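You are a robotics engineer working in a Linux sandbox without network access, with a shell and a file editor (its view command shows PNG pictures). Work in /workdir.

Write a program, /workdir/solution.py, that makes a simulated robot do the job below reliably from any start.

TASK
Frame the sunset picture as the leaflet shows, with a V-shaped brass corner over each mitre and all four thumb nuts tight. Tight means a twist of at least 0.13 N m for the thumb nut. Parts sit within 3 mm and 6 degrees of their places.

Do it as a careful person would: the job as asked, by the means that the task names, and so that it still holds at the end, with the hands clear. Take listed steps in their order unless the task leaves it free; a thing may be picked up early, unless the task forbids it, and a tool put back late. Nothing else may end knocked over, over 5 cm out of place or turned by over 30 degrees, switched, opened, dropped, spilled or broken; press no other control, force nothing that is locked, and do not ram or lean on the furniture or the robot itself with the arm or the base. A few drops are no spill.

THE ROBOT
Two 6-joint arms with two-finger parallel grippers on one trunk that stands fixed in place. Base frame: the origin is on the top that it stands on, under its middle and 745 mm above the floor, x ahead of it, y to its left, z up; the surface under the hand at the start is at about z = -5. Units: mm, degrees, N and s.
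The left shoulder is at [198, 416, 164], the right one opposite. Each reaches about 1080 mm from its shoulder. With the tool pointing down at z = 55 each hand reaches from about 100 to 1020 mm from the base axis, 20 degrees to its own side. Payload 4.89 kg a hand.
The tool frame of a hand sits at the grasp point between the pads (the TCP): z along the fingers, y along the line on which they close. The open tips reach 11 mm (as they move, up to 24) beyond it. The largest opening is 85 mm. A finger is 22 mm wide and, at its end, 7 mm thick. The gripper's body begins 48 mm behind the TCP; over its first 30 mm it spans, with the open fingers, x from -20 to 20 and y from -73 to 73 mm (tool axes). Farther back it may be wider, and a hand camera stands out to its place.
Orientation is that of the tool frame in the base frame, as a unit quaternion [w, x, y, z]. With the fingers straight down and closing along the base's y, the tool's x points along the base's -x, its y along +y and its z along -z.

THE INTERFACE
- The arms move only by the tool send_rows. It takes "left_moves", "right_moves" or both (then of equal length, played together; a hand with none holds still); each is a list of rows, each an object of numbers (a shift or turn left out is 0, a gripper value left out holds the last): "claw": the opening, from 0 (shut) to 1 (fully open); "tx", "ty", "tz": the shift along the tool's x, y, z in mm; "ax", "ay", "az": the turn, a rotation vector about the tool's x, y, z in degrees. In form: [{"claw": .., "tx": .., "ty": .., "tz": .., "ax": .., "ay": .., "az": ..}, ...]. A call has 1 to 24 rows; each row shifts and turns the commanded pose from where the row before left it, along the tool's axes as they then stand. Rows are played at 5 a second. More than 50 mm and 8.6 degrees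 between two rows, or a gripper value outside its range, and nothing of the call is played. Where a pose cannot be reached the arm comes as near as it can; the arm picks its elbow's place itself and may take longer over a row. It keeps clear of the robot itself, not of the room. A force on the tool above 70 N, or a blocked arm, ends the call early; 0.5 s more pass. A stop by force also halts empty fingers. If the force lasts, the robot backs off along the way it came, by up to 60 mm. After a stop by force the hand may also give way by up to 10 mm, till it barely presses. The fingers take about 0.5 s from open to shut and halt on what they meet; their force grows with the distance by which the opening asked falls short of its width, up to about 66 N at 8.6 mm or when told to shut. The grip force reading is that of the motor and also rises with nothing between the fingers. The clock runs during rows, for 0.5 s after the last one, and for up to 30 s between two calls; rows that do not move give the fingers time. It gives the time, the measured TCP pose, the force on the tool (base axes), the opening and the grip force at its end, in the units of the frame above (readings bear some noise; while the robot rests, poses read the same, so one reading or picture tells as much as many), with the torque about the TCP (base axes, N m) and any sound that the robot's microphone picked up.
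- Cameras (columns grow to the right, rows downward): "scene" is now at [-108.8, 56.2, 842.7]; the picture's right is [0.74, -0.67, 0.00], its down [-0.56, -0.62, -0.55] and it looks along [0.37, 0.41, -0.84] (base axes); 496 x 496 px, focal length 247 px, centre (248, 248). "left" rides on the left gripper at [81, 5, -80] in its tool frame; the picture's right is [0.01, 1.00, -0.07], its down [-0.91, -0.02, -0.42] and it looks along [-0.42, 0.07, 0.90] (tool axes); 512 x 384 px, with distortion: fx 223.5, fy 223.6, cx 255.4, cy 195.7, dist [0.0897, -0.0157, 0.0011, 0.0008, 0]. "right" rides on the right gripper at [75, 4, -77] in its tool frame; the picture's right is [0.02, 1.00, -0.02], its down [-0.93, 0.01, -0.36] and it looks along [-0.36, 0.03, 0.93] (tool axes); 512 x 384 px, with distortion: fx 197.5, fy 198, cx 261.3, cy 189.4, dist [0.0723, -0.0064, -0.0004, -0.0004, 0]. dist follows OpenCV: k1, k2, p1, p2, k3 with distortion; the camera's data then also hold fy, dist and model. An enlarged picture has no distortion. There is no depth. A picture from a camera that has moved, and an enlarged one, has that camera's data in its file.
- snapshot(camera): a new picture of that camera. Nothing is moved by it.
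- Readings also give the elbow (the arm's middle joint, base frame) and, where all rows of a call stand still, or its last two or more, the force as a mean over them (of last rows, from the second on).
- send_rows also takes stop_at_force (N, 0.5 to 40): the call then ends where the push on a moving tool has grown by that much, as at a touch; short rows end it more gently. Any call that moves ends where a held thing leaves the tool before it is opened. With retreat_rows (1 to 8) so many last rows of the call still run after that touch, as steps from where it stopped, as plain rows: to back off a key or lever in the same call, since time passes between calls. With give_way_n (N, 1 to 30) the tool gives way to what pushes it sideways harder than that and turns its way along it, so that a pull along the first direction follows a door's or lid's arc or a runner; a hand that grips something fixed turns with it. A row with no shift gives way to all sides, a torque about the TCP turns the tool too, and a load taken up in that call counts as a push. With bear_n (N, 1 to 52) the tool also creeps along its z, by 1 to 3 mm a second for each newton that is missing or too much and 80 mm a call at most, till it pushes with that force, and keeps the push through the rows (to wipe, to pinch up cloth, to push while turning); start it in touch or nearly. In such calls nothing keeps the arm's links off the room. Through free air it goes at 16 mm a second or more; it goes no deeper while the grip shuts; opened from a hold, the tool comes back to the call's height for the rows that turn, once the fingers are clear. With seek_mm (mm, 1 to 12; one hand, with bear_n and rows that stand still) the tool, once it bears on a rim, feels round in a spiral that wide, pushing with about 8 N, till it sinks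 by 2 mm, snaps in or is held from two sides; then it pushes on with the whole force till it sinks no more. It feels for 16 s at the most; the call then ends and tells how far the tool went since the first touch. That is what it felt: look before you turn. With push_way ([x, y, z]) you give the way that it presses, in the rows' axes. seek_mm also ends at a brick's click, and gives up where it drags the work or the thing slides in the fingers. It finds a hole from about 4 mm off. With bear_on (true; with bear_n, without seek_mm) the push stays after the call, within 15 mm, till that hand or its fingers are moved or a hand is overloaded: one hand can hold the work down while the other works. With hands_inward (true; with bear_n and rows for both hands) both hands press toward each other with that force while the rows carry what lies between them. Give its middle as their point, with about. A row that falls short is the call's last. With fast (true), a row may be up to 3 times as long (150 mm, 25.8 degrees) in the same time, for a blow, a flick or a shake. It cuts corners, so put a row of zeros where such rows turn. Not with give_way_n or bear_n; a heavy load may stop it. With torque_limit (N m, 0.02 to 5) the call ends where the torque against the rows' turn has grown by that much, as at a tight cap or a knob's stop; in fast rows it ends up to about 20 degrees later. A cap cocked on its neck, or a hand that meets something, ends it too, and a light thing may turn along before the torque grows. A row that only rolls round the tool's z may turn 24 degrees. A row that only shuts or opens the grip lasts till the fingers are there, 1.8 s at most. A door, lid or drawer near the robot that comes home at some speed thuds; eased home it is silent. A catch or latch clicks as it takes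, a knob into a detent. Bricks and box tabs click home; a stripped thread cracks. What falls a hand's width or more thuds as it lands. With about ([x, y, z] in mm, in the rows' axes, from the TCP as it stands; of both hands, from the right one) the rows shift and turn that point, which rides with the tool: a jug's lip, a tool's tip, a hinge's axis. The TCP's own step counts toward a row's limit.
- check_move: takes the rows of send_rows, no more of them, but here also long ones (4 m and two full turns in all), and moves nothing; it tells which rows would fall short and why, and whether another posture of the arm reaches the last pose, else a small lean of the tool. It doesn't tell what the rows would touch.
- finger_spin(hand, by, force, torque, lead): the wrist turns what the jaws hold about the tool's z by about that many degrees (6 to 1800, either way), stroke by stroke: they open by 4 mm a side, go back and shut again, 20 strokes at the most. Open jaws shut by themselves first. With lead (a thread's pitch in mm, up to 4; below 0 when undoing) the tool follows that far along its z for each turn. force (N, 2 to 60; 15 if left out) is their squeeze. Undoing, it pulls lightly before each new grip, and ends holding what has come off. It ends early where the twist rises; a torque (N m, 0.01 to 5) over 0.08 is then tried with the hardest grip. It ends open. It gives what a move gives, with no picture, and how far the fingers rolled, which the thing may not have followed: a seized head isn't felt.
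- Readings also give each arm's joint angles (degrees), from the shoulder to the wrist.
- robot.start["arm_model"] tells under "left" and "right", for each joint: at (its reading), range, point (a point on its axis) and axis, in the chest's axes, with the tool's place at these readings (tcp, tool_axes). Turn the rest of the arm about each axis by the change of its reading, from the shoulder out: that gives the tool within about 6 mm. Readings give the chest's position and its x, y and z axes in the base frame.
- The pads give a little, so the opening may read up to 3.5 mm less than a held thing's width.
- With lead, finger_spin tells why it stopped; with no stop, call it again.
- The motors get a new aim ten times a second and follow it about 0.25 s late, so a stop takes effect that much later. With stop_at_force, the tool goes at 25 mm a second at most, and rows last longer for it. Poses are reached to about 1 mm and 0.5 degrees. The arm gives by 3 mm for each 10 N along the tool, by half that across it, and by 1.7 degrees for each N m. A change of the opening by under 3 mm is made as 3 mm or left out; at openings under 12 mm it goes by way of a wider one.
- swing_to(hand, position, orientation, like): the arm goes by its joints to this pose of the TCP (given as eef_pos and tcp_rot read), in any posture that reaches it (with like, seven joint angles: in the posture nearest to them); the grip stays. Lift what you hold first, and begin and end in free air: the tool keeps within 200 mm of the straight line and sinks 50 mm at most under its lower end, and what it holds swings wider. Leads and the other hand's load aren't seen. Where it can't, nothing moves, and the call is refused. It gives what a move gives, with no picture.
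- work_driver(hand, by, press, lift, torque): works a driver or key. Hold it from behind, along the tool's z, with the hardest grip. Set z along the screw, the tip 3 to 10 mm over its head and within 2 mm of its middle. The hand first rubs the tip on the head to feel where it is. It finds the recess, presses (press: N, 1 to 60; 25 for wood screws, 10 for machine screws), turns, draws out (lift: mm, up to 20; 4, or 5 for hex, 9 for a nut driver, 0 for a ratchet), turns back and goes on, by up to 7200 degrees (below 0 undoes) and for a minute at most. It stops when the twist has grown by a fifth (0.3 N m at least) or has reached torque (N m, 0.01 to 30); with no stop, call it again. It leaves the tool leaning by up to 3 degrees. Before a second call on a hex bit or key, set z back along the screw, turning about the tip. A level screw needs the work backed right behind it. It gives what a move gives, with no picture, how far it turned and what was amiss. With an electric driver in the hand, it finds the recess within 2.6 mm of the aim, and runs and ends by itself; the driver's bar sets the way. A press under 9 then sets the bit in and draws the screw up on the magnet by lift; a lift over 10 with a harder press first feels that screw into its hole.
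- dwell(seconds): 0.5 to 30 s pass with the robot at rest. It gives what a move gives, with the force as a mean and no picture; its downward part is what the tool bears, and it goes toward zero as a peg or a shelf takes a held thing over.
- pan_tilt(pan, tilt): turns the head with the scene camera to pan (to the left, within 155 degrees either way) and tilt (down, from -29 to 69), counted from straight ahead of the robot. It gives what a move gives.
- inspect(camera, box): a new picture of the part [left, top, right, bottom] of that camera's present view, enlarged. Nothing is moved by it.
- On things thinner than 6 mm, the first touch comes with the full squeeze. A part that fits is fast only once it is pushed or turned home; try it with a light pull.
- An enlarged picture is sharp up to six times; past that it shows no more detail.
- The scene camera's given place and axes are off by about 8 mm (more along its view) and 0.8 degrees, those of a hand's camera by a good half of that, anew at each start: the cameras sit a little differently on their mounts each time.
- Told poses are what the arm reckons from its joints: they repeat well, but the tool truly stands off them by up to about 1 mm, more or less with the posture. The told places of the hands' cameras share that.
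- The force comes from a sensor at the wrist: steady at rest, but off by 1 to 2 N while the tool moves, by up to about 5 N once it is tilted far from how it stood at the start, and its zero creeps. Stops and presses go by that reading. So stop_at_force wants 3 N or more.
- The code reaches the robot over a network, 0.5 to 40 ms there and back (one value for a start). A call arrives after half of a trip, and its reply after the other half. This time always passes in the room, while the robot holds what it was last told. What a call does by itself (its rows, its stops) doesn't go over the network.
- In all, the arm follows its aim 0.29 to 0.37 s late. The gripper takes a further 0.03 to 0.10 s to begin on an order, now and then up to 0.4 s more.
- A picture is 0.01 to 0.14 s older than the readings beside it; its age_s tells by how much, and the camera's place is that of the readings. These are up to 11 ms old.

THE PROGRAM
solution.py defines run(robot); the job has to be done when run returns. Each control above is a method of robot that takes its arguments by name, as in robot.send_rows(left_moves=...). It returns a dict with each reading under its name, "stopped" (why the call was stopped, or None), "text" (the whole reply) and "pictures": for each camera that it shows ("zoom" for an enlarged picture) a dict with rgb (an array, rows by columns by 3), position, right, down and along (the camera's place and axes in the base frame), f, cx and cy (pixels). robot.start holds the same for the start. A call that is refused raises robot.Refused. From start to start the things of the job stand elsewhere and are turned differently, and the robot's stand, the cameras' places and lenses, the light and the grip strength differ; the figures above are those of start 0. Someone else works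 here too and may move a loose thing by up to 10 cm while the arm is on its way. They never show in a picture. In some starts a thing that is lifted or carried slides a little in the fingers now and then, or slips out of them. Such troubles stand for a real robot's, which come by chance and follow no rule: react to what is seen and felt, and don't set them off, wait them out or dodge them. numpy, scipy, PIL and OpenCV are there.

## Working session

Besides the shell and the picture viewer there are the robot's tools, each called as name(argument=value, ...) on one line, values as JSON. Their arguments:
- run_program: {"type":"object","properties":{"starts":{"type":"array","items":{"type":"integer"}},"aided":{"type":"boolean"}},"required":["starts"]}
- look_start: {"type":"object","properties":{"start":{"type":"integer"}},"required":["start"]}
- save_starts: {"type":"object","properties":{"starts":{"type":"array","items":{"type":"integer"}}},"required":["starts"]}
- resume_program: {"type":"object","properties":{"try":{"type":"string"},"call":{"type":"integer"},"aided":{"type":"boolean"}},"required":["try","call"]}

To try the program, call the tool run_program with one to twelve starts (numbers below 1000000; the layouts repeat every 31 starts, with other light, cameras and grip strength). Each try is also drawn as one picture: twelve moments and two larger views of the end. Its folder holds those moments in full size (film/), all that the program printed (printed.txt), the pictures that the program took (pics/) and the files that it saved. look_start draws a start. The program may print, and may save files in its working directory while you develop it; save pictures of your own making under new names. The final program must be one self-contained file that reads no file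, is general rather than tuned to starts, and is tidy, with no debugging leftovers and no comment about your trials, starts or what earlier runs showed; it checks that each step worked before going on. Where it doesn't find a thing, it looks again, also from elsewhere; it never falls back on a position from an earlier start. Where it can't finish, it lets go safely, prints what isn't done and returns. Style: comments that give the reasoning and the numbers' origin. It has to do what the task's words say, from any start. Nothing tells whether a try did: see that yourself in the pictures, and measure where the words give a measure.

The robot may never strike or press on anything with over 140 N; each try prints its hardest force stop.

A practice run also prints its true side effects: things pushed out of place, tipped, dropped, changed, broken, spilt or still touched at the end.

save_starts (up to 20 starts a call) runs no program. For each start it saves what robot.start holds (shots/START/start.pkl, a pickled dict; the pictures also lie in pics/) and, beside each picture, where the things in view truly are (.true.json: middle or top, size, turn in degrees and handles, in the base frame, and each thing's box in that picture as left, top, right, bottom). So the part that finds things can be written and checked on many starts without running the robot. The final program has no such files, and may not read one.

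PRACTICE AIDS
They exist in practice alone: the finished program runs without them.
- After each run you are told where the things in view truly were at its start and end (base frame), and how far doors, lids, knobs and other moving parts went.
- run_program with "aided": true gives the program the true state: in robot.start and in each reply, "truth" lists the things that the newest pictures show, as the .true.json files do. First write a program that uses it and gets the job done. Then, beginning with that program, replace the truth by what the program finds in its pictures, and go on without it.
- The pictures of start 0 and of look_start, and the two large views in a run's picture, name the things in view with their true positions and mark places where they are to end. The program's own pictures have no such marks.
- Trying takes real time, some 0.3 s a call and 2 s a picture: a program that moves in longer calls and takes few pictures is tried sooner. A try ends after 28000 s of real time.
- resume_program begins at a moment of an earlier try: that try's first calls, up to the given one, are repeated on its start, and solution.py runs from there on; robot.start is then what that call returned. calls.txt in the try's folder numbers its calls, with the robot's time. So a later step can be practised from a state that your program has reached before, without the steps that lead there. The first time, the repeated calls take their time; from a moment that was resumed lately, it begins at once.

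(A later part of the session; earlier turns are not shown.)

```bash
cd /workdir && cat src/e_cell.py src/g_survey.py
```

```text
# ---------------------------------------------------------------------------------------------------------------------
# The cell: what is known of the room, and moves through it. One arm works at a time while the other waits aside.

POLE = [((0, 0, z), 55) for z in (0, 40)] + [((-0.17 * z, 0, z), 40) for z in range(80, 880, 40)]  # the head's stand
PARKED = (330.0, 430.0)  # a waiting hand's distance from its base, and its height
CARRY = 68.0  # over the table; clears the finished frame, which is 53 mm high
RACK_ZONE = ((-340, 400, 0), (-90, 620, 175))  # from the leaflet's foot: kept clear of until the upright sheets are found
WAYS = [*itertools.product((CARRY, 130, 200, 300), ((0, 2000), (340, 2000)), (True, False)),
        *itertools.product((100, 200, 300, 400), ((340, 600), (340, 480), (300, 300)), (False,))]


class Cell:
    def __init__(self, robot):
        self.robot = robot
        self.readings = dict(robot.start)
        self.left, self.right = Arm(self, 'left'), Arm(self, 'right')
        self.working = self.left
        self.table = -5.0  # as told, until it is measured
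        self.scale = 1.0
        self.parts = []
        self.panel = None
        self.slot = None  # where the picture stood in the rack
        self.leaflet = None  # the pose of the middle of its foot, x toward the wall
        self.leaflet_half = 260.0  # half its width, with room for error until it is measured
        self.carry = 230.0  # the least height of a way; it clears the upright sheets until these are found
        self.surveys = 0
        self.attempt = 0  # at the present step; a new attempt looks from another side
        self.mistaken = []  # (kind, place) of what proved not to be there
        self.astray = set()  # the kinds of which a part has fallen or is missing: it may lie anywhere and anyhow
        self.spot = None  # the clear place on the mat to which such a part was last brought

    def call(self, name, **arguments):
        try:
            reply = getattr(self.robot, name)(**arguments)
        except self.robot.Refused as refusal:
            raise Trouble(f'{name} was refused: {refusal}') from refusal
        self.readings.update(reply)
        return reply

    @property
    def arms(self):
        """Those that can work, the one that is at work first."""
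        return [arm for arm in (self.working, self.other(self.working)) if arm.calibrated]

    def other(self, arm):
        return self.right if arm is self.left else self.left

    def loose(self, *kinds):
        return [part for part in self.parts if part.seat is None and part.kind in kinds]

    def seated(self, *kinds):
        return [part for part in self.parts if part.seat is not None and part.kind in kinds]

    def free_seats(self, kind):
        taken = [part.seat[:2, 3] for part in self.seated(kind)]
        return [turns for turns in seats_of(kind, self.scale)
                if not any(np.linalg.norm(turns[0][:2, 3] - place) < 20 for place in taken)]

    def set_panel(self, pose):
        self.panel.pose = pose
        for part in self.seated(*ORDER):
            part.pose = pose @ part.seat

    def forget(self, part, reason):
        self.parts.remove(part)
        self.mistaken.append((part.kind, part.pose[:2, 3]))
        return Trouble(f'the {part.kind} {reason}')

    # Clearance

    def leaflet_distance(self, points):
        x, y, z = np.moveaxis(apply(inverse(self.leaflet), points), -1, 0)
        slope = np.radians(LEAFLET_SLOPE)
        wedge = np.maximum.reduce([np.cos(slope) * z - np.sin(slope) * x, np.abs(y) - self.leaflet_half, z - 285])
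        return np.minimum(wedge, 185 - x)  # the wall is just behind its top

    def room_distance(self, points):
        """How far points are from the leaflet, the wall behind it, the head's stand and the sheets in the rack."""
        centres, radii = (np.array(column) for column in zip(*POLE))
        distance = np.min(np.linalg.norm(points[:, None] - centres, axis=2) - radii, axis=1)
        if self.leaflet is not None:
            distance = np.minimum(distance, self.leaflet_distance(points))
            if self.slot is None:
                distance = np.minimum(distance, box_distance(apply(inverse(self.leaflet), points), *RACK_ZONE))
        for part in self.loose('picture', 'pane'):  # thickened, so that no way passes through between two of its steps
            distance = np.minimum(distance, part.distance(points) - 15)
        return distance

    def room_clearance(self, arm, joints):
        """The rack may stand close to the base, which turns on the spot and so needs no margin."""
        return np.min((self.room_distance(arm.chain.spheres(joints)) - arm.chain.radii)[arm.chain.swings])

    def clearance(self, arm, joints, load=NOTHING, parked=False):
        """The least room that the arm, and what it holds, has to the room and to the other arm (once it is parked)."""
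        centres, radii, link = arm.chain.spheres(joints), arm.chain.radii, arm.chain.link
        other = self.other(arm)
        theirs = other.chain.spheres(other.parking if parked else other.joints)
        points = apply(arm.chain.forward(joints), np.r_[load, [[0, 0, 15]]])
        least = np.where(link < 5, 50, 0.7 * radii)  # check_move has the arms meet at these gaps; 50 is safe for all

        def gap(a, a_radii, b, b_radii):
            return np.min(np.linalg.norm(a[:, None] - b, axis=2) - np.reshape(a_radii, (-1, 1)) - b_radii)

        return min(self.room_clearance(arm, joints),
                   np.min((centres[:, 2] - radii)[(link > 0) & (link < 5)]) - self.table - 55,
                   max(gap(centres, radii + 50, theirs, other.chain.radii), gap(centres, radii + least, theirs, other.chain.radii) / 4),
                   gap(centres[link == 5], radii[link == 5], centres[link < 2], radii[link < 2]),
                   gap(points, 12, centres[link < 3], radii[link < 3]), gap(points, 0, theirs, other.chain.radii),
                   np.min(self.room_distance(points)) + 10, *(4 * np.abs(joints - stop).max() - 12 for stop in arm.barred))

    def ease(self, arm, poses, load=NOTHING):
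        """How comfortable a run of poses is: its least clearance in mm or slack in thirds of a degree; 30 is plenty."""
        joints, least = arm.chain.solve(poses[0]), 30.0
        for pose in poses:
            joints = None if joints is None else arm.chain.follow(pose, joints)
            if joints is None:
                return -99.0
            least = min(least, self.clearance(arm, joints, load, parked=True), 3 * arm.chain.slack(joints))
        return least

    # Ways

    def raised(self, arm, pose, height):
        """The pose, lifted if need be till the fingers and what they hold are this high over the table."""
        lowest = apply(pose, np.r_[arm.load, [[0, 0, 24]]])[:, 2].min()
        return shift(z=max(0, self.table + height - lowest)) @ pose

    def way(self, arm, goal, height, straight, radii):
        """Joint angles along a way: up to `height`, to within `radii` of the arm's base, across in a straight line or
        by the joints, and likewise down to the goal. None where the arm cannot follow."""
        chain = arm.chain
        tops = [self.raised(arm, pose, height) for pose in (arm.aim, goal)]
        spokes = [(pose[:3, 3] - chain.base)[:2] for pose in tops]
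        ends = [shift(*unit(spoke) * np.clip(np.linalg.norm(spoke), *radii) - spoke) @ top for spoke, top in zip(spokes, tops)]
        path = [chain.follow(arm.aim, arm.joints)]

        def extend(a, b):
            distance, angle = apart(a, b)
            count = int(max(distance / 40, angle / 8)) + 1
            for i in range(count if distance + angle > 0.5 else 0):
                if path[-1] is not None:
                    path.append(chain.follow(between(a, b, (i + 1) / count), path[-1]))

        extend(arm.aim, tops[0])
        extend(tops[0], ends[0])
        if straight:
            extend(*ends)
        else:
            first, last = path[-1], chain.solve(goal)
            last = chain.follow(ends[1], last)
            if first is None or last is None:
                return None
            poses = [chain.forward(first + share * (last - first)) for share in np.linspace(0, 1, 9)]
            length, angle = np.sum([apart(a, b) for a, b in zip(poses, poses[1:])], axis=0)
            count = int(max(length / 42, angle / 7.8)) + 1
            for share in np.arange(1, count + 1) / count:  # the joints' way may sag: keep it up
                joints = first + share * (last - first)
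                path.append(chain.follow(self.raised(arm, chain.forward(joints), height), joints))
        extend(ends[1], tops[1])
        extend(tops[1], goal)
        return None if any(joints is None or chain.slack(joints) < -3 for joints in path[1:]) else path

    def travel(self, arm, goal, opening=None):
        """Takes the lowest way to the goal that keeps 20 mm clear of everything, or as clear as its ends are."""
        last = arm.chain.solve(goal)
        if last is None:
            raise NoWay(f'the {arm.name} arm does not reach {goal[:3, 3].round()}')
        half = (arm.opening if opening is None else opening) / 2 + 7
        load = np.r_[arm.load, [[0, -half, 15], [0, half, 15]]]
        wanted = min(20, self.clearance(arm, arm.joints, load) - 2, self.clearance(arm, last, load) - 2)
        ways = []
        for height, radii, straight in WAYS:
            path = self.way(arm, goal, max(height, self.carry), straight, radii)
            if path is None:
                continue
            gap = min((self.clearance(arm, a + share * (b - a), load)
                       for a, b in zip(path, path[1:]) for share in (1 / 3, 2 / 3, 1)), default=wanted)
            if gap >= min(2 * wanted, wanted, 3):
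                ways.append((gap, [arm.chain.forward(joints) for joints in path[1:-1]] + [goal]))
            if gap >= wanted:
                break
        if not ways:
            raise NoWay(f'the {arm.name} arm finds no clear way to {goal[:3, 3].round()}')
        poses = max(ways, key=lambda way: way[0])[1]
        if arm.held:  # start and stop gently with a part in the hand
            poses = [between(arm.aim, poses[0], 0.3), *poses[:-1], between(([arm.aim] + poses)[-2], goal, 0.7), goal]
        start = arm.aim
        try:
            arm.play(poses, opening)
            if np.linalg.norm(arm.force) > 15:
                raise Blocked(f'the {arm.name} hand has met something')
        except Blocked:  # back off along the way, or every new way would start in the same touch
            reached = np.argmin([sum(apart(arm.pose, pose)) for pose in poses])
            arm.play([start, *poses][reached::-1][:3])
            raise
        if max(apart(arm.aim, goal)) > 1:
            arm.line(goal)
        distance, angle = apart(arm.pose, goal)
        if distance > 6 or angle > 3:
            raise Trouble(f'the {arm.name} arm ended {distance:.0f} mm and {angle:.0f} degrees off its aim')

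    def draw_in(self, arm):
        """Back toward its base and up, without any swing: the one move that is safe before the room is known."""
        away = unit((arm.aim[:3, 3] - arm.chain.base)[:2])
        goal = lying(*(arm.chain.base[:2] + PARKED[0] * away), PARKED[1], yaw_of(arm.aim @ DOWN)) @ DOWN
        arm.line(arm.chain.forward(np.r_[arm.joints[0], arm.chain.solve(goal)[1:]]), 45, opening=85)
        arm.parking = arm.joints

    def choose_parking(self):
        """An arm waits drawn in, and swung outward as far as the wall and the sheets in the rack let it: 120 degrees
        take even its shoulder, which sticks out sideways, out of the other arm's way."""
        for arm, side in ((self.left, 1), (self.right, -1)):
            def is_free(joints):
                centres, radii = arm.chain.spheres(joints), arm.chain.radii
                return np.min(self.leaflet_distance(centres) - radii) > 110 and self.room_clearance(arm, joints) > 20

            sweep = [arm.chain.solve(lying(*arm.chain.base[:2], PARKED[1], side * swing) @ shift(x=PARKED[0]) @ DOWN)
                     for swing in range(-20, 125, 5)]
            for arm.parking in itertools.takewhile(is_free, itertools.dropwhile(lambda joints: not is_free(joints), sweep)):
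                pass

    def park(self, arm):
        if np.abs(arm.joints - arm.parking).max() > 3:
            self.travel(arm, arm.chain.forward(arm.parking), opening=85)

    def change_to(self, arm):
        self.park(self.other(arm))
        self.working = arm

    def heading(self, arm, point):
        """The yaw at which the hand's camera is on the side of the arm's own base."""
        return np.degrees(np.arctan2(*(point - arm.chain.base)[1::-1]))

    # Pictures

    def arm_bodies(self, looking=None):
        """The arms, what they hold and the head's stand as small convex bodies, to mask them in pictures."""
        ball = unit(np.array([p for p in itertools.product((-1, 0, 1), repeat=3) if any(p)], float))[::2]
        spheres, grippers = POLE[:14], []
        for arm in (self.left, self.right):
            keep = arm.chain.link < (5 if arm is looking else 6)
            spheres += zip(arm.chain.spheres(arm.joints)[keep], arm.chain.radii[keep])
            grippers += gripper_bodies(arm.pose, arm.opening)
            if arm.held:
                grippers += Part(arm.held.kind, arm.pose @ inverse(arm.hold), self.scale).bodies()
        return [centre + 1.15 * radius * np.r_[ball, -ball] for centre, radius in spheres] + grippers

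    def overview(self, point):
        """The head camera's picture toward a point."""
        self.call('pan_tilt', pan=round(np.degrees(np.arctan2(point[1], point[0] + 150))), tilt=55)
        self.call('dwell', seconds=0.5)
        return Picture(self.call('snapshot', camera='scene')['pictures']['scene'], hidden=self.arm_bodies())

    def look(self, arm):
        arm.play([arm.aim])  # a picture is older than the readings, so the arm has to have stood a moment
        data = self.call('snapshot', camera=arm.name)['pictures'][arm.name]
        arm.note_mount(data)
        return Picture(data, arm.camera_error, gripper_bodies(arm.pose, arm.opening))

    def enlarge(self, arm, picture, points, margin):
        """An enlarged picture of where these points lie in one just taken, with a margin in mm round them."""
        points = np.reshape(points, (-1, 1, 3)) + box_corners((-margin, -margin, 0), (margin, margin, 0))
        pixels = np.clip(picture.project(points.reshape(-1, 3))[0], 0, picture.size - 1)
        low, high = pixels.min(0), pixels.max(0)
        half = np.clip(((high - low + 16) / picture.size).max(), 1 / 6, 1) * picture.size / 2  # sharp up to 6 times
        middle = np.clip((low + high) / 2, half, picture.size - half)
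        box = np.r_[middle - half, middle + half].astype(int).tolist()
        return Picture(self.call('inspect', camera=arm.name, box=box)['pictures']['zoom'], arm.camera_error, picture.hidden)

    def in_sight(self, arm, tool, point):
        """False if an arm would stand between the hand's camera and the point."""
        ray = np.linspace((tool @ arm.mount)[:3, 3], point, 20)[:, None]
        other = self.other(arm)
        return all((np.linalg.norm(ray - chain.spheres(joints), axis=2) > chain.radii)[:, chain.link < 4].all()
                   for chain, joints in ((arm.chain, arm.chain.solve(tool)), (other.chain, other.joints)))

    def view(self, arm, point, height, directions=None):
        """A list with one picture of a point, taken this high over it from the first of the directions (yaw, lean) that
        leaves the arm room; empty if none does. The point shows 10 degrees over the middle, since the fingers take up
        the picture's lower part. At a lean of 15 degrees it is straight below the camera."""
        if arm is not self.working:
            self.change_to(arm)
        if directions is None:
            yaw = self.heading(arm, point) + 70 * self.attempt
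            directions = directions_of(yaw + np.array([0, 180, -90, 90, -45, 45]), (12, -5, 28, -22, 45))
        for room, (yaw, lean) in itertools.product((20, 4), directions):
            tool = turn('z', yaw) @ turn('y', lean) @ DOWN
            camera = tool @ arm.mount
            sight = camera[:3, :3] @ [0, -0.174, 0.985]
            pose = shift(*(point - camera[:3, 3] + sight * height / sight[2])) @ tool
            if self.ease(arm, [pose], arm.load) > room and self.in_sight(arm, pose, point):
                try:
                    self.travel(arm, pose, opening=None if arm.held else 85)
                except NoWay:
                    continue
                picture = self.look(arm)
                picture.hidden = self.arm_bodies(arm)
                return [picture]
        return []


def directions_of(yaws, leans):
    return [(yaw, lean) for lean in leans for yaw in yaws]


# ---------------------------------------------------------------------------------------------------------------------
# Looking round, and measuring the panel and the hand cameras against each other

def find_leaflet(cell):
    """Finds the leaflet roughly, from high up and close to the left arm's base, where nothing can be in the way."""
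    arm = cell.left
    for each in (cell.left, cell.right):
        cell.draw_in(each)
    pictures = [Picture(cell.call('snapshot', camera='scene')['pictures']['scene'], hidden=cell.arm_bodies())]
    for azimuth in np.array([20, -35]) - 10 * cell.attempt:
        cell.travel(arm, lying(*arm.chain.base[:2], PARKED[1], azimuth) @ shift(x=PARKED[0]) @ turn('y', -15) @ DOWN)
        pictures.append(cell.look(arm))
        pictures[-1].hidden = cell.arm_bodies(arm)
    places = leaflet_places(cell, pictures)
    log('leaflet', places[0][0], P(places[0][1]))
    if not places or places[0][0] < 0.3:  # look-alikes reach 0.27
        raise Trouble('the leaflet is not in sight')
    cell.leaflet = places[0][1]
    cell.choose_parking()


def survey(cell):
    """Pictures of the whole mat from a row of places 420 mm up. Each survey takes another row, to see behind things."""
    arm, yaw = cell.left, yaw_of(cell.leaflet)
    cell.change_to(arm)
    x, aside = ((-230, 0), (-370, 90), (-200, -70))[cell.surveys % 3]
    cell.surveys += 1
    pictures = []
    for y in range(-380, 600, 235):
        point = apply(cell.leaflet, [x, y + aside, 0])
        heading = cell.heading(arm, point)  # the picture's long side goes across the mat; far places are seen at a slant
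        pictures += cell.view(arm, point, 420, directions_of((yaw + 90, yaw - 90), (10, -8))
                              + directions_of((heading, heading + 180, yaw + 90, yaw - 90), (0, -12, 25, -25, -35)))
    return pictures + [cell.overview(point)]


def get_ready(cell):
    """Finds leaflet and panel, calibrates the left camera, and notes where the parts are."""
    if cell.leaflet is None:
        find_leaflet(cell)
    pictures = survey(cell)
    for _, pose in leaflet_places(cell, pictures)[:1]:
        pose, half, share = fit_leaflet(pictures, pose)
        log('leaflet', P(pose), half, share)
        if share > 0.6:
            cell.leaflet, cell.leaflet_half = pose, half + 5
    panels = []
    for cell.scale in (0.94, 1.0, 1.06):  # kits differ in size by some percent
        panels += [(mark, Part('panel', pose, cell.scale)) for mark, pose in candidates(cell, pictures, 'panel')[:1]]
    if not panels or best_first(panels)[0][0] < 0.15:
        raise Trouble('the back panel is not in sight')
    cell.panel = best_first(panels)[0][1]
    cell.scale = cell.panel.scale
    calibrate(cell, cell.left)
    for picture in pictures[:-1]:  # the last one is the head's
        picture.pose = picture.told @ motion(cell.left.camera_error)
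    take_stock(cell, pictures)
    clear_of_base(cell)


def call_in_right(cell):
    """The right camera is measured now, while the panel is still bare. If that hand can't get there, it isn't used."""
    if np.linalg.norm((cell.panel.pose[:3, 3] - cell.right.chain.base)[:2]) < 880 and cell.attempt < 3:
        if cell.attempt:
            cell.change_to(cell.left)
            find_panel_again(cell, cell.left)
        cell.change_to(cell.right)
        calibrate(cell, cell.right)


def take_stock(cell, pictures):
    """Replaces what was known of the loose parts by what these pictures show."""
    cell.parts = cell.seated(*ORDER) + cell.loose('pane')
    if not cell.seated('picture'):
        found = picture_candidates(cell, pictures)
        if not found:
            raise Trouble('the picture is not in sight')
        log('   seen picture', P(found[0][1]), found[0][0])
        note_picture(cell, found[0][1])
    cell.carry = CARRY
    for kind in LOOKS:
        if kind in ORDER and cell.free_seats(kind):
            cell.parts += [part for _, part in detect(cell, pictures, kind)[:len(cell.free_seats(kind))]]


def note_picture(cell, pose):
    """The pane hardly shows. Until the rack has been seen whole, the arms reckon with one on either side."""
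    cell.parts = [part for part in cell.parts if part.kind not in ('picture', 'pane')]
    cell.parts += [Part(kind, pose @ shift(z=side * SLOT_GAP * cell.scale), cell.scale)
                   for kind, side in (('picture', 0), ('pane', -1), ('pane', 1))]
    cell.slot = pose[:3, 3]
    cell.choose_parking()


def frame_outline(cell):
    """The edges that show where the panel is, in its frame: its own, and those of the parts that cover them."""
    outline = cell.panel.outline
    for sheet in [part for part in cell.seated('picture', *BAR) if part.done][-1:]:  # it has play, so it counts for less
        outline += sheet.outline[::2].moved(sheet.seat)
    for rail in cell.seated(*RAIL_HALF):
        outline = outline[apply(inverse(rail.seat), outline.points)[:, 1] < -RAIL_IN * cell.scale - 8]
    for rail in cell.seated(*RAIL_HALF):  # without their mitres; the sheets keep them at the outer end of their play
        edges = rail.outline
        outline += edges[(np.abs(edges.outward[:, 1]) > 0.99) | (edges.wall[:, 2] == 0)].moved(rail.seat @ shift(y=0.4))
    for corner in cell.seated('corner'):  # seen at a slant, it hides the rails' edges beside it too
        outline = outline[corner.distance(apply(cell.panel.pose, outline.points), axes=2) > 11]
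        outline += corner.outline.moved(corner.seat)
    return outline


def calibrate(cell, arm):
    """Finds how the hand's camera truly sits, together with the panel's pose and, the first time, its height and scale.

    Turned views fix the camera's place across the tool, leaning ones its place along it, near and far ones the scale."""
    centre, carry, pictures = cell.panel.pose[:3, 3], cell.carry, []
    for yaw, lean, height in ((0, 8, 400), (-90, 10, 190), (0, 12, 190), (0, -15, 220), (0, 35, 220), (90, 35, 220),
                              (90, -15, 220), (90, 10, 190), (170, 10, 200)):
        yaws = cell.heading(arm, centre) + yaw + np.array([0, -20, 20, 180])
        pictures += cell.view(arm, centre, height, directions_of(yaws, (lean, lean / 2)))
        if pictures:
            cell.carry = CARRY  # from the first view on, the hand stays over the panel
    cell.carry = carry
    if len(pictures) < 4:
        raise Trouble(f'the {arm.name} arm reaches too few views of the panel')
    first = not cell.other(arm).calibrated
    nominal, guess = cell.panel.nominal, cell.panel.pose

    def outline_at(numbers):
        return nominal.scaled(numbers[10], numbers[11]).moved(guess @ lying(*numbers[6:10]))

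    spread = [5, 5, 5, 0.5, 0.5, 0.5, 8, 8, 6 if first else 0.3, 3, 0.03 if first else 1e-4, 0.05]
    numbers, share = fit_edges(pictures, outline_at, [0] * 10 + [cell.scale, 0], spread, (16, 10, 6, 4, 2, 1.2, 1),
                               camera_at=lambda picture, numbers: picture.told @ motion(numbers[:6]))
    log('calibration', arm.name, len(pictures), numbers, share)
    if share < 0.7:
        raise Trouble(f'the {arm.name} camera could not be measured against the panel')
    arm.camera_error, arm.calibrated = numbers[:6], True
    if first:
        cell.scale = cell.panel.scale = numbers[10]
        cell.set_panel(guess @ lying(*numbers[6:10]))
        cell.table = cell.leaflet[2, 3] = cell.panel.pose[2, 3] - PANEL[2] * cell.scale


def measure_panel(cell, pictures, guess, reaches, least=0.62):
    """Fits the frame's edges; True if enough of them fit. A panel that has slid along two sides still fits by half."""
    nuts = [body for nut in cell.seated('nut') for body in Part('nut', guess @ nut.seat, cell.scale).bodies()]
    pose, share = fit_pose(pictures, frame_outline(cell), guess, reaches[0] * np.array([0.7, 0.7, 1e-4, 1e-4, 1e-4, 0.3]),
                           reaches, hidden=nuts, tolerance=0.7 * reaches[-1])
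    log('panel', six_of(inverse(cell.panel.pose) @ pose)[[0, 1, 5]], share)
    if share > least:
        cell.set_panel(pose)
    return share > least


def find_panel_again(cell, arm):
    old, outline = cell.panel.pose, frame_outline(cell)[::3]
    pictures, found = cell.view(arm, old[:3, 3], 330), []
    for pose in [old] + [pose for _, pose in candidates(cell, pictures, 'panel', old[:3, 3])[:4]]:
        pose = pose @ turn('z', 180 * (apart(old, pose)[1] > 90))
        found.append(climb(pictures, outline, pose, np.diag([2, 2, 0, 0, 0, 0.7])[[5, 0, 1, 5, 0, 1]], 12))
    if not measure_panel(cell, pictures, best_first(found)[0][1], (6, 3, 2)):
        raise Trouble('the back panel is not where it was')
    return pictures
```

```bash
cd /workdir && cat src/f_find.py; cat dev/tail.py dev/b.sh dev/p7.py dev/p.sh build.sh
```

```text
# ---------------------------------------------------------------------------------------------------------------------
# Finding things. Pictures are laid on a level plane at the height of a thing's top, and its shape is slid over that.

def best_first(items):
    return sorted(items, key=lambda item: -item[0])


def sample(picture, image, points):
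    """An image's values at points (a two-dimensional array of them), and where these are in view."""
    pixels, depth = picture.project(points)
    seen = (pixels >= 0).all(-1) & (pixels <= picture.size - 1).all(-1) & (depth > 20)
    return picture.colours(pixels, image), seen & (picture.colours(pixels, picture.clear) > 0)


def ground_grid(frame, xs, ys):
    """Points of a grid in a frame's x-y plane: rows go along y, columns along x."""
    return apply(frame, np.stack([*np.meshgrid(xs, ys), np.zeros((len(ys), len(xs)))], -1))


class Map:
    """Per-picture images merged on a level grid. Near and steep views count most; what no picture shows is zero.

    With `around` (mm) each value is taken against its surroundings and kept within 1, so that faint shapes count too."""

    def __init__(self, pictures, images, frame, half, step, around=None):
        self.frame, self.step = frame, step
        self.xs, self.ys = (np.arange(-h, h + 0.1, step) for h in half)
        self.points = ground_grid(frame, self.xs, self.ys)
        total = weights = np.zeros(self.points.shape[:2])
        for picture, image in zip(pictures, images):
            values, seen = sample(picture, image, self.points)
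            if around:
                mean, share = (cv2.GaussianBlur(np.float32(a), (0, 0), around / step) for a in (values * seen, seen))
                values = np.clip(values - mean / np.maximum(share, 1e-3), -1, 1)
            ray = picture.place - self.points
            weight = seen * (1000 * ray[..., 2] / np.sum(ray * ray, -1)) ** 4
            total, weights = total + weight * values, weights + weight
        self.seen = weights > 0
        self.values = np.float32(total / np.maximum(weights, 1e-12))

    def at(self, points):
        cells = np.float32((apply(inverse(self.frame), points)[None, :, :2] - [self.xs[0], self.ys[0]]) / self.step)
        return cv2.remap(self.values, cells[..., 0], cells[..., 1], cv2.INTER_LINEAR)[0]

    def slide(self, plus, minus, yaws, least):
        """(score, pose) of the best places for a pattern: the mean under its `plus` less that under its `minus` points."""
        size = int(np.linalg.norm(np.r_[plus, minus][:, :2], axis=1).max() / self.step) + 2
        best, turns = np.full(self.values.shape, -np.inf, np.float32), np.zeros(self.values.shape)
        for yaw in yaws:
            kernel = np.zeros((2 * size + 1,) * 2, np.float32)
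            for points, sign in ((plus, 1), (minus, -1)):
                columns, rows = (np.round(apply(turn('z', yaw), points)[:, :2] / self.step).astype(int) + size).T
                np.add.at(kernel, (rows, columns), sign / max(len(points), 1))
            scores = cv2.filter2D(self.values, -1, kernel, borderType=cv2.BORDER_CONSTANT)
            turns[scores > best] = yaw
            best = np.maximum(best, scores)
        rows, columns = np.nonzero((best == maximum_filter(best, 1 + 2 * int(8 / self.step))) & (best > least))
        return best_first((float(best[row, column]), self.frame @ lying(self.xs[column], self.ys[row], 0, turns[row, column]))
                          for row, column in zip(rows, columns))


def best_supported(pictures, outline, poses):
    """(support, pose) for the one of these poses at which the pictures' edges run best along an outline; 1 is perfect.

    The edges are grouped by the way they face, and the weakest group counts extra: a rail's short ends then tell as much
    as its long sides do, and the end of a bar does not pass for a nut."""
    points = np.array([apply(pose, outline.points) for pose in poses])
    ahead = np.array([apply(pose, outline.points + outline.along) for pose in poses])
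    total = weights = np.zeros(points.shape[:2])
    for picture in pictures:
        grain, seen = sample(picture, picture.grain, points)
        step = picture.project(ahead)[0] - picture.project(points)[0]
        (x, y), weight = np.moveaxis(unit(step), -1, 0), seen * np.sum(step * step, -1)
        total, weights = total + weight * (grain[..., 0] * (y * y - x * x) - 2 * grain[..., 1] * x * y), weights + weight
    support = total / (weights + 0.005)
    facing = [outline.outward @ way > 0.7 for way in np.r_[np.eye(3), -np.eye(3)]]
    groups = [support[:, group].mean(1) for group in facing if group.any()]
    marks = (2 * np.mean(groups, 0) + np.min(groups, 0)) / 3
    return max(marks.max(), 0), poses[marks.argmax()]


def climb(pictures, outline, pose, steps, count):
    """(support, pose) after searching along each of these steps (shifts and turns) in turn, `count` times either way."""
    for step in steps:
        support, pose = best_supported(pictures, outline, [pose @ motion(k * step) for k in range(-count, count + 1)])
    return support, pose


# The leaflet tells where the wall is and which way the kit is laid out.

def leaflet_places(cell, pictures):
    """(mark, pose) of what may be the leaflet: its foot is a step from mat to white paper, with drawings behind it."""
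    lights = [cv2.blur(np.log(picture.rgb.min(2) + 10), (2, 2)) for picture in pictures]  # white is bright in all colours
    along = np.arange(-190, 191, 5.0)
    foot = np.c_[0 * along, along, 0 * along]
    beyond = np.r_[foot[:12] - [0, 100, 0], foot[-12:] + [0, 100, 0]]  # the mat's own edge would go on there
    places = []
    for picture, light in zip(pictures, lights):
        ground = Map([picture], [light], shift(650, 250, cell.table), (450, 900), 5)
        seen = cv2.erode(np.uint8(ground.seen), np.ones((5, 5)))
        ground.values = seen * np.clip((np.roll(ground.values, -1, 1) - np.roll(ground.values, 1, 1)) / 0.2, -1, 1)
        places += ground.slide(foot, np.r_[beyond, foot - [25, 0, 0]], np.arange(-50, 51, 2.0), 0.25)[:12]
    # The bottom row shows the finished frame twice, dark on white, 104 mm to either side of the middle.
    board = ground_grid(np.eye(4), np.arange(-27.5, 85, 5.0), np.arange(-300, 301, 5.0))
    up, aside = board[..., 0], board[..., 1]
    board = np.where(up[..., None] > 0, apply(turn('y', -LEAFLET_SLOPE), board), board)
    drawn = (np.abs(np.abs(aside) - 104) < 45) & (np.abs(up - 45) < 28)
    pattern = np.where(up < 0, 0.5, 1.0 - drawn)
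    marks = []
    for _, pose in places:
        samples = [sample(picture, light, apply(pose, board)) for picture, light in zip(pictures, lights)]
        for slip in range(-18, 19, 2):
            within, expected = np.roll(np.abs(aside) < 195, slip, 0), np.roll(pattern, slip, 0)
            agreement = area = 0
            for values, seen in samples:
                a, b = values[seen & within], expected[seen & within]
                if len(a) > 300 and b.std() > 0.2:
                    agreement += len(a) * np.mean((a - a.mean()) * (b - b.mean())) / (a.std() + 0.05) / b.std()
                    area += len(a)
            marks.append((agreement / max(area, within.sum()), pose @ shift(y=5.0 * slip)))
    return best_first(marks)


def fit_leaflet(pictures, pose):
    """The pose refined by the foot and the two sloping sides, half the width, and the share of the edges that show."""
    sides = polygon([(250, -210), (0, -210), (0, 210), (250, 210)], spacing=5)  # from outside: the print has edges too
    sides = sides[sides.points[:, 0] < 249].moved(turn('y', -LEAFLET_SLOPE))

    def outline_at(numbers):
        return sides.scaled(numbers[3]).moved(pose @ lying(*numbers[:2], 0, numbers[2]))

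    numbers, share = fit_edges(pictures, outline_at, [0, 0, 0, 1], [15, 30, 3, 0.05], (40, 25, 14, 8, 4), tolerance=4)
    return pose @ lying(*numbers[:2], 0, numbers[2]), 210 * numbers[3], share


# The parts are told by their colour against the mat's, because the white balance differs from picture to picture.

# A tone is lightness, warmth (red against blue) and green (against both), as logarithms. For each material: the ranges
# measured on it, widened, and the weights of the three by which it stands out from what it lies on.
TONES = {'board': (((-1.2, 0.5), (0.15, 0.9), (-0.14, 0.14)), (0, 14, 0)),
         'pine': (((-1.2, 0.6), (0.15, 1.5), (-0.14, 0.4)), (0, 14, 0)),
         'walnut': (((-1.3, 0.25), (0.1, 0.7), (-0.14, 0.02)), (0, 20, -20)),
         'brass': (((-1.2, 1.5), (0.5, 2.5), (0.09, 0.8)), (0, 0, 80)),
         'black': (((-1.6, -0.12), (-0.1, 0.2), (-0.08, 0.08)), (-16, 0, 0)),
         'cream': (((0.1, 1.0), (0.1, 0.4), (-0.05, 0.1)), (14, 0, 0))}
GLARE = ((0.4, 2.0), (0.0, 2.5), (0.0, 0.8))  # brass turns white where it mirrors a lamp
MAT = ((-0.5, 0.3), (-0.15, 0.1), (-0.05, 0.05))
KIT = (-230.0, 60.0, 380.0, 680.0)  # the area that is searched, from the leaflet's foot: its middle and half sizes
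# For each kind: its material, half the width of its face, the turns to try, and the height of its origin. Those that are
# easier to tell come first.
LOOKS = {'panel': ('board', 14, np.arange(0, 180, 3.0), PANEL[2]), 'rack': ('pine', 10, np.arange(0, 180, 4.0), 0),
         'mount': ('cream', 12, np.arange(0, 180, 3.0), 11), 'spacer': ('black', 6, np.arange(0, 180, 3.0), 11),
         'long rail': ('walnut', 13, np.arange(0, 360, 4.0), 0), 'short rail': ('walnut', 13, np.arange(0, 360, 4.0), 0),
         'corner': ('brass', 8, np.arange(0, 360, 8.0), 12), 'nut': ('brass', 7, np.arange(0, 180, 20.0), 0)}


def tones_of(cell, picture):
    """Each pixel's tone less the mat's. The mat is the bluest of what lies before the leaflet and is not dark."""
    light = np.log(picture.rgb + 6)
    tones = np.dstack([light.mean(2), light[..., 0] - light[..., 2], light[..., 1] - (light[..., 0] + light[..., 2]) / 2])
    values, seen = sample(picture, tones, ground_grid(cell.leaflet, np.arange(-420, -20, 6.0), np.arange(-450, 600, 6.0)))
    values = values[seen] if seen.sum() > 100 else tones.reshape(-1, 3)
    values = values[values[:, 0] >= np.percentile(values[:, 0], 70) - 0.6]
    return tones - np.median(values[values[:, 1] <= np.percentile(values[:, 1], 30)], axis=0)


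def likeness(tones, ranges):
    """From 1 where a pixel's tone is within the ranges to 0 where it is well outside of them."""
    low, high = np.transpose(ranges)
    return np.float32(np.clip(1 - np.max(np.maximum(low - tones, tones - high) / [0.2, 0.1, 0.04], axis=2), 0, 1))


def brassiness(tones):
    return np.maximum(likeness(tones, TONES['brass'][0]), likeness(tones, GLARE))


def search_area(cell, height, near):
    if near is None:
        frame, half = cell.leaflet @ shift(*KIT[:2]), KIT[2:]
    else:
        frame, half = shift(*near[:2]), (280, 280)  # a part's own size and the 100 mm that someone may move it by
    frame[2, 3] = cell.table + height
    return frame, half


def look_alikes(cell, kind):
    """The bodies of known things that could pass for a stray part of this kind. The panel's margins pass for rails."""
    materials = LOOKS[kind][0], 'pine'
    things = [other for other in cell.loose(*LOOKS.keys() - {kind}) + cell.seated(*LOOKS) if LOOKS[other.kind][0] in materials]
    things += [Part(name, cell.panel.pose @ seat @ shift(z=-8), cell.scale)
               for name in RAIL_HALF if kind in RAIL_HALF for seat, in seats_of(name, cell.scale)]
    return [body for thing in things for body in thing.bodies()]


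def candidates(cell, pictures, kind, near=None):
    """(mark, pose) of the places whose shape, colour and edges fit this kind of part; the mark goes up to 1. A part that
    is astray may lie on the mat, on a rest or the panel, on the sheets, or on the pins or a rail."""
    material, width, yaws, under = LOOKS[kind]
    ranges, weights = TONES[material]
    tones = [tones_of(cell, picture) for picture in pictures]
    marked = [np.float32(tone @ weights) for tone in tones]
    alike = [likeness(tone, ranges) for tone in tones]
    if material == 'brass':
        marked = [mark + 12 * np.maximum(tone[..., 0] - GLARE[0][0], 0) for mark, tone in zip(marked, tones)]
        alike = [brassiness(tone) for tone in tones]
    looks, rough = [(shape_of(kind)[0], under, np.eye(4))], []
    if kind in cell.astray:
        looks = list(itertools.product([shape_of(kind)[0], *fallen_outlines(kind)], (0, 12, 27, 38), [np.eye(4)]))
        if kind in THICKNESS and near is not None:  # a sheet may slope from the studs down to the mat
            looks += [(shape_of(kind)[0], 22, turn('z', way) @ turn('x', 12) @ turn('z', -way)) for way in range(0, 360, 45)]
        alike = [like * np.float32(0.15 + 0.85 * picture.open_view(look_alikes(cell, kind), 1))
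                 for like, picture in zip(alike, pictures)]
    for outline, under, slope in looks:
        outline = outline.scaled(cell.scale)
        outline, edges = outline[outline.wall[:, 2] <= 0], outline[outline.wall[:, 2] < 0]
        top = edges.points[0, 2]
        frame, half = search_area(cell, under * cell.scale + top, near)
        shapes, colours = Map(pictures, marked, frame @ slope, half, 2, around=8), Map(pictures, alike, frame @ slope, half, 2)
        inner = np.concatenate([edges.points - depth * edges.outward for depth in (3, 6)])
        outer = np.concatenate([edges.points + out * edges.outward for out in (3, 6)])
        face = edges.points - width * edges.outward
        places = []
        for score, pose in shapes.slide(inner, outer, yaws, 0.4)[:300]:
            score *= colours.at(apply(pose, face)).mean() * (cell.leaflet_distance(pose[:3, 3]) > 0) / 2
            if under > 20 and cell.panel.distance(apply(pose, face), axes=2).min() > 0:  # little else is so high
                score *= 0.6
            if kind in RAIL_HALF:  # where the wood goes on beyond an end, it is a piece of something longer
                beyond = np.array([(RAIL_HALF[kind] * cell.scale + x, 6, 0) for x in range(-6, 30, 4)])
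                score *= 1 - 0.7 * max(colours.at(apply(pose, beyond * [end, 1, 1])).min() for end in (-1, 1))
            places.append((score, pose @ shift(z=-top), outline[::2]))
        rough += best_first(places)[:40]
    steps = np.diag([2, 1, 1, 1.5, 1.5, 0.7])[[4, 3, 5, 1, 0, 2, 4, 3, 1, 0] if kind in BAR else [1, 5, 0, 1, 5, 0]]  # these may tip
    found = []
    for score, pose, outline in rough:
        support, pose = climb(pictures, outline, pose, steps, 4)
        found.append((score * support * trust(cell, kind, pose), pose))
    return best_first(found)


def trust(cell, kind, pose):
    """Halved each time that a closer look did not bear this place out."""
    kinds, reach = (RAIL_HALF, 35) if kind in RAIL_HALF else ([kind], 20)
    return 0.5 ** sum(name in kinds and np.linalg.norm(place - pose[:2, 3]) < reach for name, place in cell.mistaken)


def detect(cell, pictures, kind, near=None):
    """(mark, part) of the loose parts of this kind that the pictures show, the likeliest first. Two things cannot lie in
    one place, so a rail counts as long or as short, whichever fits it better; only a stray part may lie on another."""
    rivals = RAIL_HALF if kind in RAIL_HALF.keys() - cell.astray else [kind]
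    known, most = [cell.panel, *cell.loose(*itertools.takewhile(lambda name: name not in rivals, LOOKS))], 0.2
    if kind in cell.astray:
        known, most = cell.seated(kind), 0.5
    found = []
    marks = [(mark * (1 if name == kind or near is None else 0.75), pose, name)  # a close look expects its own kind
             for name in rivals for mark, pose in candidates(cell, pictures, name, near)]
    for mark, pose, name in best_first(marks):
        if mark < 0.06:
            break
        part = Part(name, pose, cell.scale)
        face = apply(pose, part.outline.points - 5 * part.outline.outward)
        if all(np.mean(other.distance(face, axes=2) < 2) < most for other in known):
            known.append(part)
            found += [(mark, part)] * (name == kind)
            log('   seen', name, P(pose), mark) if len(found) < 6 and name == kind else None
    return found


def picture_candidates(cell, pictures, near=None):
    """(mark, pose) of what may be the upright picture: a block of wood as long as the rack, with a sheet's edges above.

    The sheet hides a different part of the rack in each picture, so these are searched one by one."""
    s = cell.scale
    frame, half = search_area(cell, RACK[2] * s, near)

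    def strip(xs, ys):
        return np.array([(side * x, y, 0) for x in xs for y in ys for side in (-1, 1)]) * s

    wood = strip(range(2, 46, 4), (-4, 0, 4))
    bare = np.r_[strip(range(56, 80, 4), (-4, 0, 4)), strip(range(2, 46, 8), (-30,))]
    blocks = []
    for picture in pictures:
        warm = np.float32(np.clip(tones_of(cell, picture)[..., 1] / 0.3 - 0.5, 0, 1))
        blocks += Map([picture], [warm], frame, half, 3).slide(wood, bare, range(0, 360, 5), 0.5)[:50]
    outline = polygon(rectangle(*SHEET), THICKNESS['picture'] / 2, spacing=8).scaled(s)
    outline = outline[outline.points[:, 1] > (25 - SHEET[1]) * s]
    upright = shift(z=(SLOT_FLOOR - RACK[2] + SHEET[1]) * s) @ turn('x', 90)
    slots = [lying(x, y, 0, yaw) @ upright for x in range(-16, 17, 8) for y in range(-10, 65, 4) for yaw in (-3, 0, 3)]
    found = []
    for score, block in blocks:
        if cell.leaflet_distance(block[:3, 3]) > 20:
            pose = best_supported(pictures, outline, [block @ slot for slot in slots])[1]
            support, pose = climb(pictures, outline, pose, np.diag([5, 0, 0.3, 0, 0.2, 0])[::2], 9)  # it may stand off the middle
            local = inverse(cell.leaflet) @ pose  # the panel's edge, or a bar of the mount's rest, can look much the same
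            likely = box_distance(local[:3, 3], *RACK_ZONE) < 0 and abs(local[0, 0]) > 0.9
            found.append((score * support * trust(cell, 'picture', pose) * (1 if likely else 0.5), pose))
    return best_first(found)


def print(text):
    log(text)
    if not text.startswith('Done'): builtins.print(f'[{CALLS[0]}]', text[:150], flush=True)
def run(robot):
    global LOGFILE
    LOGFILE = True; index = -1
    try:
        if RESUME: cell = load(robot, f'/workdir/runs/{RESUME[0]}/state_{RESUME[1]}.pkl')
        else: cell = Cell(robot); START[0] = dict(robot.start, pictures={k: dict(v, rgb=None) for k, v in robot.start['pictures'].items()})
        if RESUME and len(RESUME) > 2:
            kind, x, y, CALLS[0] = RESUME[2:]; cell.astray.add(kind); part = cell.loose(kind)[0]; part.pose = lying(x, y, cell.table, yaw_of(part.pose))
            for a in cell.left, cell.right: a.reset_aim()
            cell.working = max((cell.left, cell.right), key=lambda a: np.abs(a.joints - a.parking).max())
        for index, step in list(enumerate(STEPS))[RESUME[1] if RESUME else 0:LAST]:
            save(cell, index); log('STEP', index, step[0])
            if not carry_out(cell, *step): print(f'NOT DONE from step {index}'); break
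        else: save(cell, index + 1); log('STEP', index + 1)
        if cell.panel: cell.attempt = 0; cell.view(cell.working, cell.panel.pose[:3, 3], 230); log('final panel', P(cell.panel.pose), cell.scale)
        carry_out(cell, 'taking the hands clear', lambda cell: cell.park(cell.working))
    except Exception: builtins.print(traceback.format_exc()[-700:])
    builtins.print(f'end step {index} sim {NOW[0]:.0f} real {time.time() - T0:.0f} cpu {time.process_time():.0f}')
    dump()
#!/bin/bash
# dev/b.sh [last step] [attempts] [resume dir] [resume step]
cd /workdir; { cat src/z_main.py dev/devlib.py dev/tail.py; echo "LAST = ${1:-99}"; echo "ATTEMPTS = ${2:-4}"; if [ -n "$3" ]; then echo "RESUME = ('$3', $4)"; grep "STEP $4\b" runs/$3/log.txt >&2; else echo "RESUME = None"; fi; } > dev/_m.py; ./build.sh dev/_m.py
_lay = lay_sheet
def lay_sheet2(cell, kind):
    if not cell.attempt: return _lay(cell, kind)
    save(cell, 'drop'); log('STEP drop')
    arm = cell.left; point = np.r_[arm.pose[:2, 3], cell.table + 15]
    cell.view(arm, point, 400)
    t = [t for t in TRUTH['now'] if NAMES.get(t['name']) == kind]
    if t:
        log('lies', t[0]['centre'], t[0]['yaw'], t[0]['tilt']); point = np.array(t[0]['centre'])
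    for aside in (-45, 45): cell.view(arm, point + [aside, 0, 0], 260)
    raise Trouble('probe')
STEPS[:] = [(s[0], lay_sheet2, *s[2:]) if s[1] is _lay else s for s in STEPS]
def take_up(cell, arm, part, width, pose):
    if ARMED[0]: FUSE[0] = RNG[0].uniform(2.0, 7.5); ARMED[0] = False
    _take_up(cell, arm, part, width, pose)
#!/bin/bash
# dev/p.sh probe.py : build a probe with its own run()
cd /workdir; cat src/z_main.py dev/devlib.py $1 > dev/_m.py; ./build.sh dev/_m.py
#!/bin/bash
# ./build.sh [dev main file]  -> solution.py
cd /workdir
cat src/[a-y]_*.py ${1:-src/z_main.py} > solution.py
python3 -m py_compile solution.py && wc -l solution.py
```

```bash
cd /workdir && for n in 316 320 321 323 324 325 326 327 328 329; do echo "== $n"; grep -n "STEP drop\|lies\|Trouble" runs/042_start$n/log.txt | head -5 | cut -c1-170; done; cat dev/mm.py | head -30; python3 dev/pp.py 042_start316 l | tail -3
```

```text
== 316
37:[106 225s] Trouble with the picture: dropped.
38:[107 226s] STEP drop
39:[110 231s] lies [277.0, 406.0, 37.0] -92.0 167
40:[116 238s] Trouble with the picture: probe.
== 320
33:[98 193s] Trouble with the picture: dropped.
34:[99 194s] STEP drop
35:[102 198s] lies [209.0, 76.0, 39.0] -96.0 165
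36:[108 203s] Trouble with the picture: probe.
== 321
79:[169 274s] Trouble with the pane: dropped.
80:[170 275s] STEP drop
81:[173 279s] lies [330.0, 783.0, 6.0] -123.0 172
82:[179 285s] Trouble with the pane: probe.
== 323
81:[270 593s] Trouble with the spacer: the spacer does not lie flat.
122:[354 730s] Trouble with the pane: dropped.
123:[355 731s] STEP drop
124:[358 733s] lies [338.0, 397.0, 30.0] -92.0 12
125:[364 738s] Trouble with the pane: probe.
== 324
34:[98 182s] Trouble with the picture: dropped.
35:[99 183s] STEP drop
36:[102 185s] lies [445.0, 378.0, 8.0] -96.0 2
37:[108 190s] Trouble with the picture: probe.
== 325
34:[101 208s] Trouble with the picture: dropped.
35:[102 209s] STEP drop
36:[105 211s] lies [454.0, 288.0, 19.0] -133.0 13
37:[111 216s] Trouble with the picture: probe.
== 326
35:[99 181s] Trouble with the picture: dropped.
36:[100 182s] STEP drop
37:[103 186s] lies [411.0, 422.0, 75.0] -6.0 90
38:[109 191s] Trouble with the picture: probe.
== 327
36:[97 199s] Trouble with the picture: dropped.
37:[98 200s] STEP drop
38:[101 202s] lies [336.0, 160.0, 26.0] -177.0 9
39:[107 207s] Trouble with the picture: probe.
== 328
35:[97 180s] Trouble with the picture: dropped.
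36:[98 181s] STEP drop
37:[101 184s] lies [308.0, 376.0, 24.0] 102.0 5
38:[107 188s] Trouble with the picture: probe.
== 329
34:[98 181s] Trouble with the picture: dropped.
36:[99 182s] STEP drop
37:[102 186s] lies [465.0, 1071.0, -744.0] -27.0 180
38:[102 186s] Trouble with the picture: probe.
#!/usr/bin/env python3
# dev/mm.py RUN start:call start:call ... [-c cols -s scale]: montage across tries -> dev/m.png
import sys, pickle, cv2, numpy as np, glob
a = sys.argv[1:]; cols, sc = 3, 0.8
if '-c' in a: i = a.index('-c'); cols = int(a[i+1]); del a[i:i+2]
if '-s' in a: i = a.index('-s'); sc = float(a[i+1]); del a[i:i+2]
ims, last = [], None
for item in a[1:]:
    s, calls = item.split(':')
    pics = pickle.load(open(glob.glob(f'/workdir/runs/{a[0]}_start{s}')[0] + '/pics.pkl', 'rb'))
    for c in calls.split(','):
        p = min(pics, key=lambda p: abs(p['call'] - int(c)))
        im = cv2.imdecode(p['rgb'], 1)[..., ::-1].copy(); im = cv2.resize(im, (int(512*sc), int(384*sc)), interpolation=cv2.INTER_AREA)
        cv2.putText(im, f"{s}:{p['call']}", (3, 14), 0, .5, (0, 255, 255), 1); ims.append(im)
cols = min(cols, len(ims))
while len(ims) % cols: ims.append(ims[0]*0)
cv2.imwrite('/workdir/dev/m.png', np.vstack([np.hstack(ims[i:i+cols]) for i in range(0, len(ims), cols)]))
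[3, 6, 9, 14, 17, 20, 23, 26, 29, 32, 35, 38, 41, 44, 47, 50, 53, 56, 63, 70, 73, 76, 79, 82, 85, 88, 92, 98, 101, 110, 113, 116, 120]
```

```bash
cd /workdir && python3 dev/mm.py 042 316:113 320:105 321:176 323:361 324:105 325:108 326:106 327:104 328:104 -c 3 -s 0.9
```

```text
(no output)
```

View /workdir/dev/m.png

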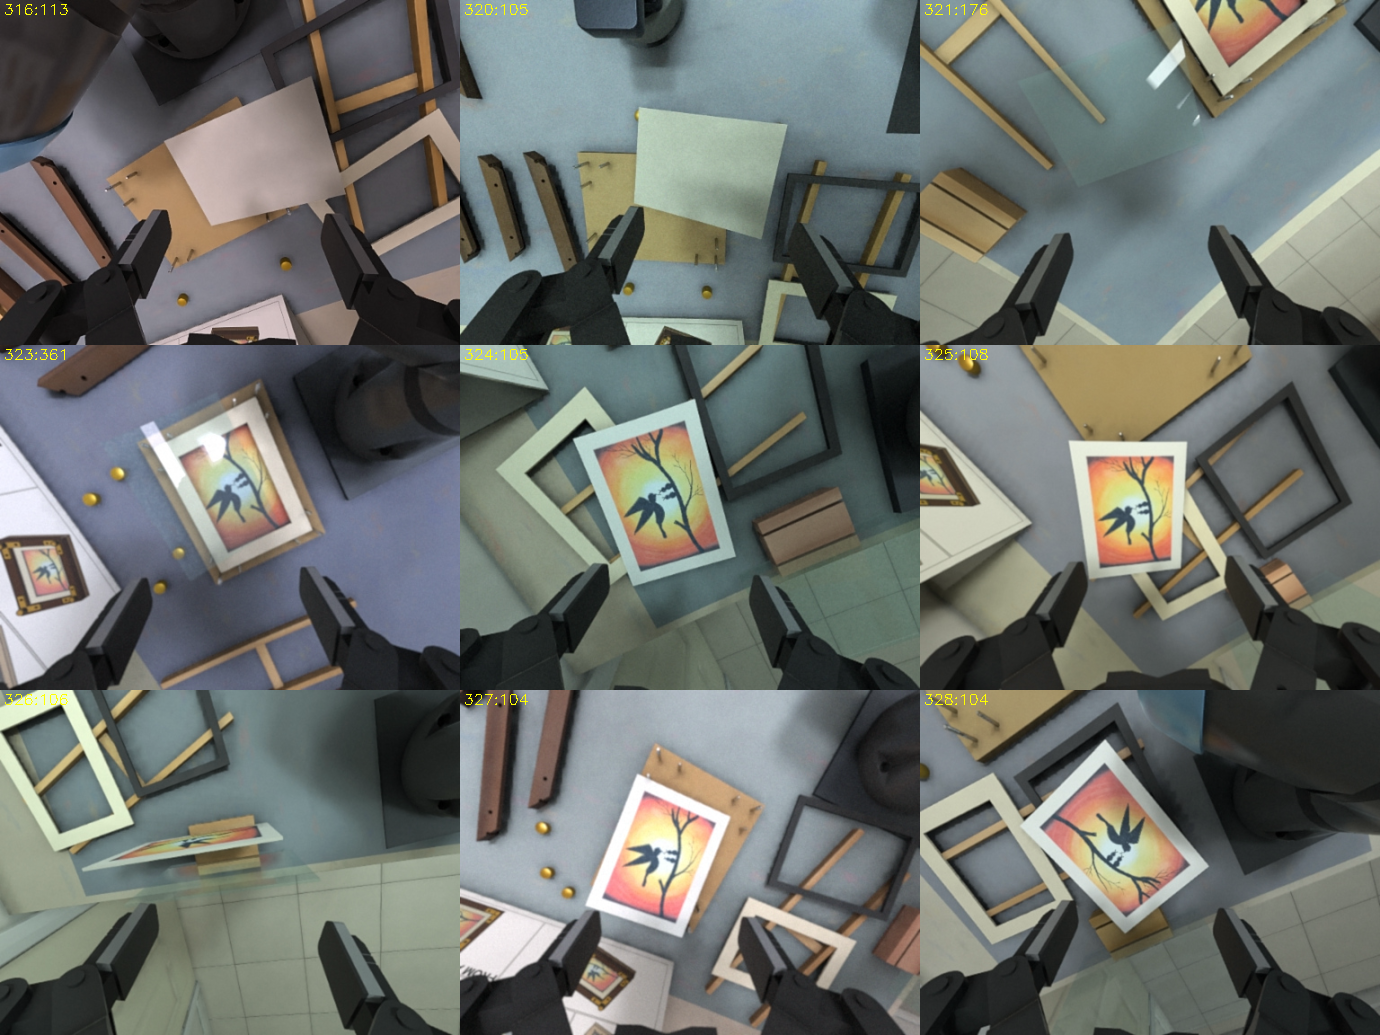

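```bash
cd /workdir && cp -r src old/src_ctx10 && dev/b.sh 99 9
```

```text
2660 solution.py
```

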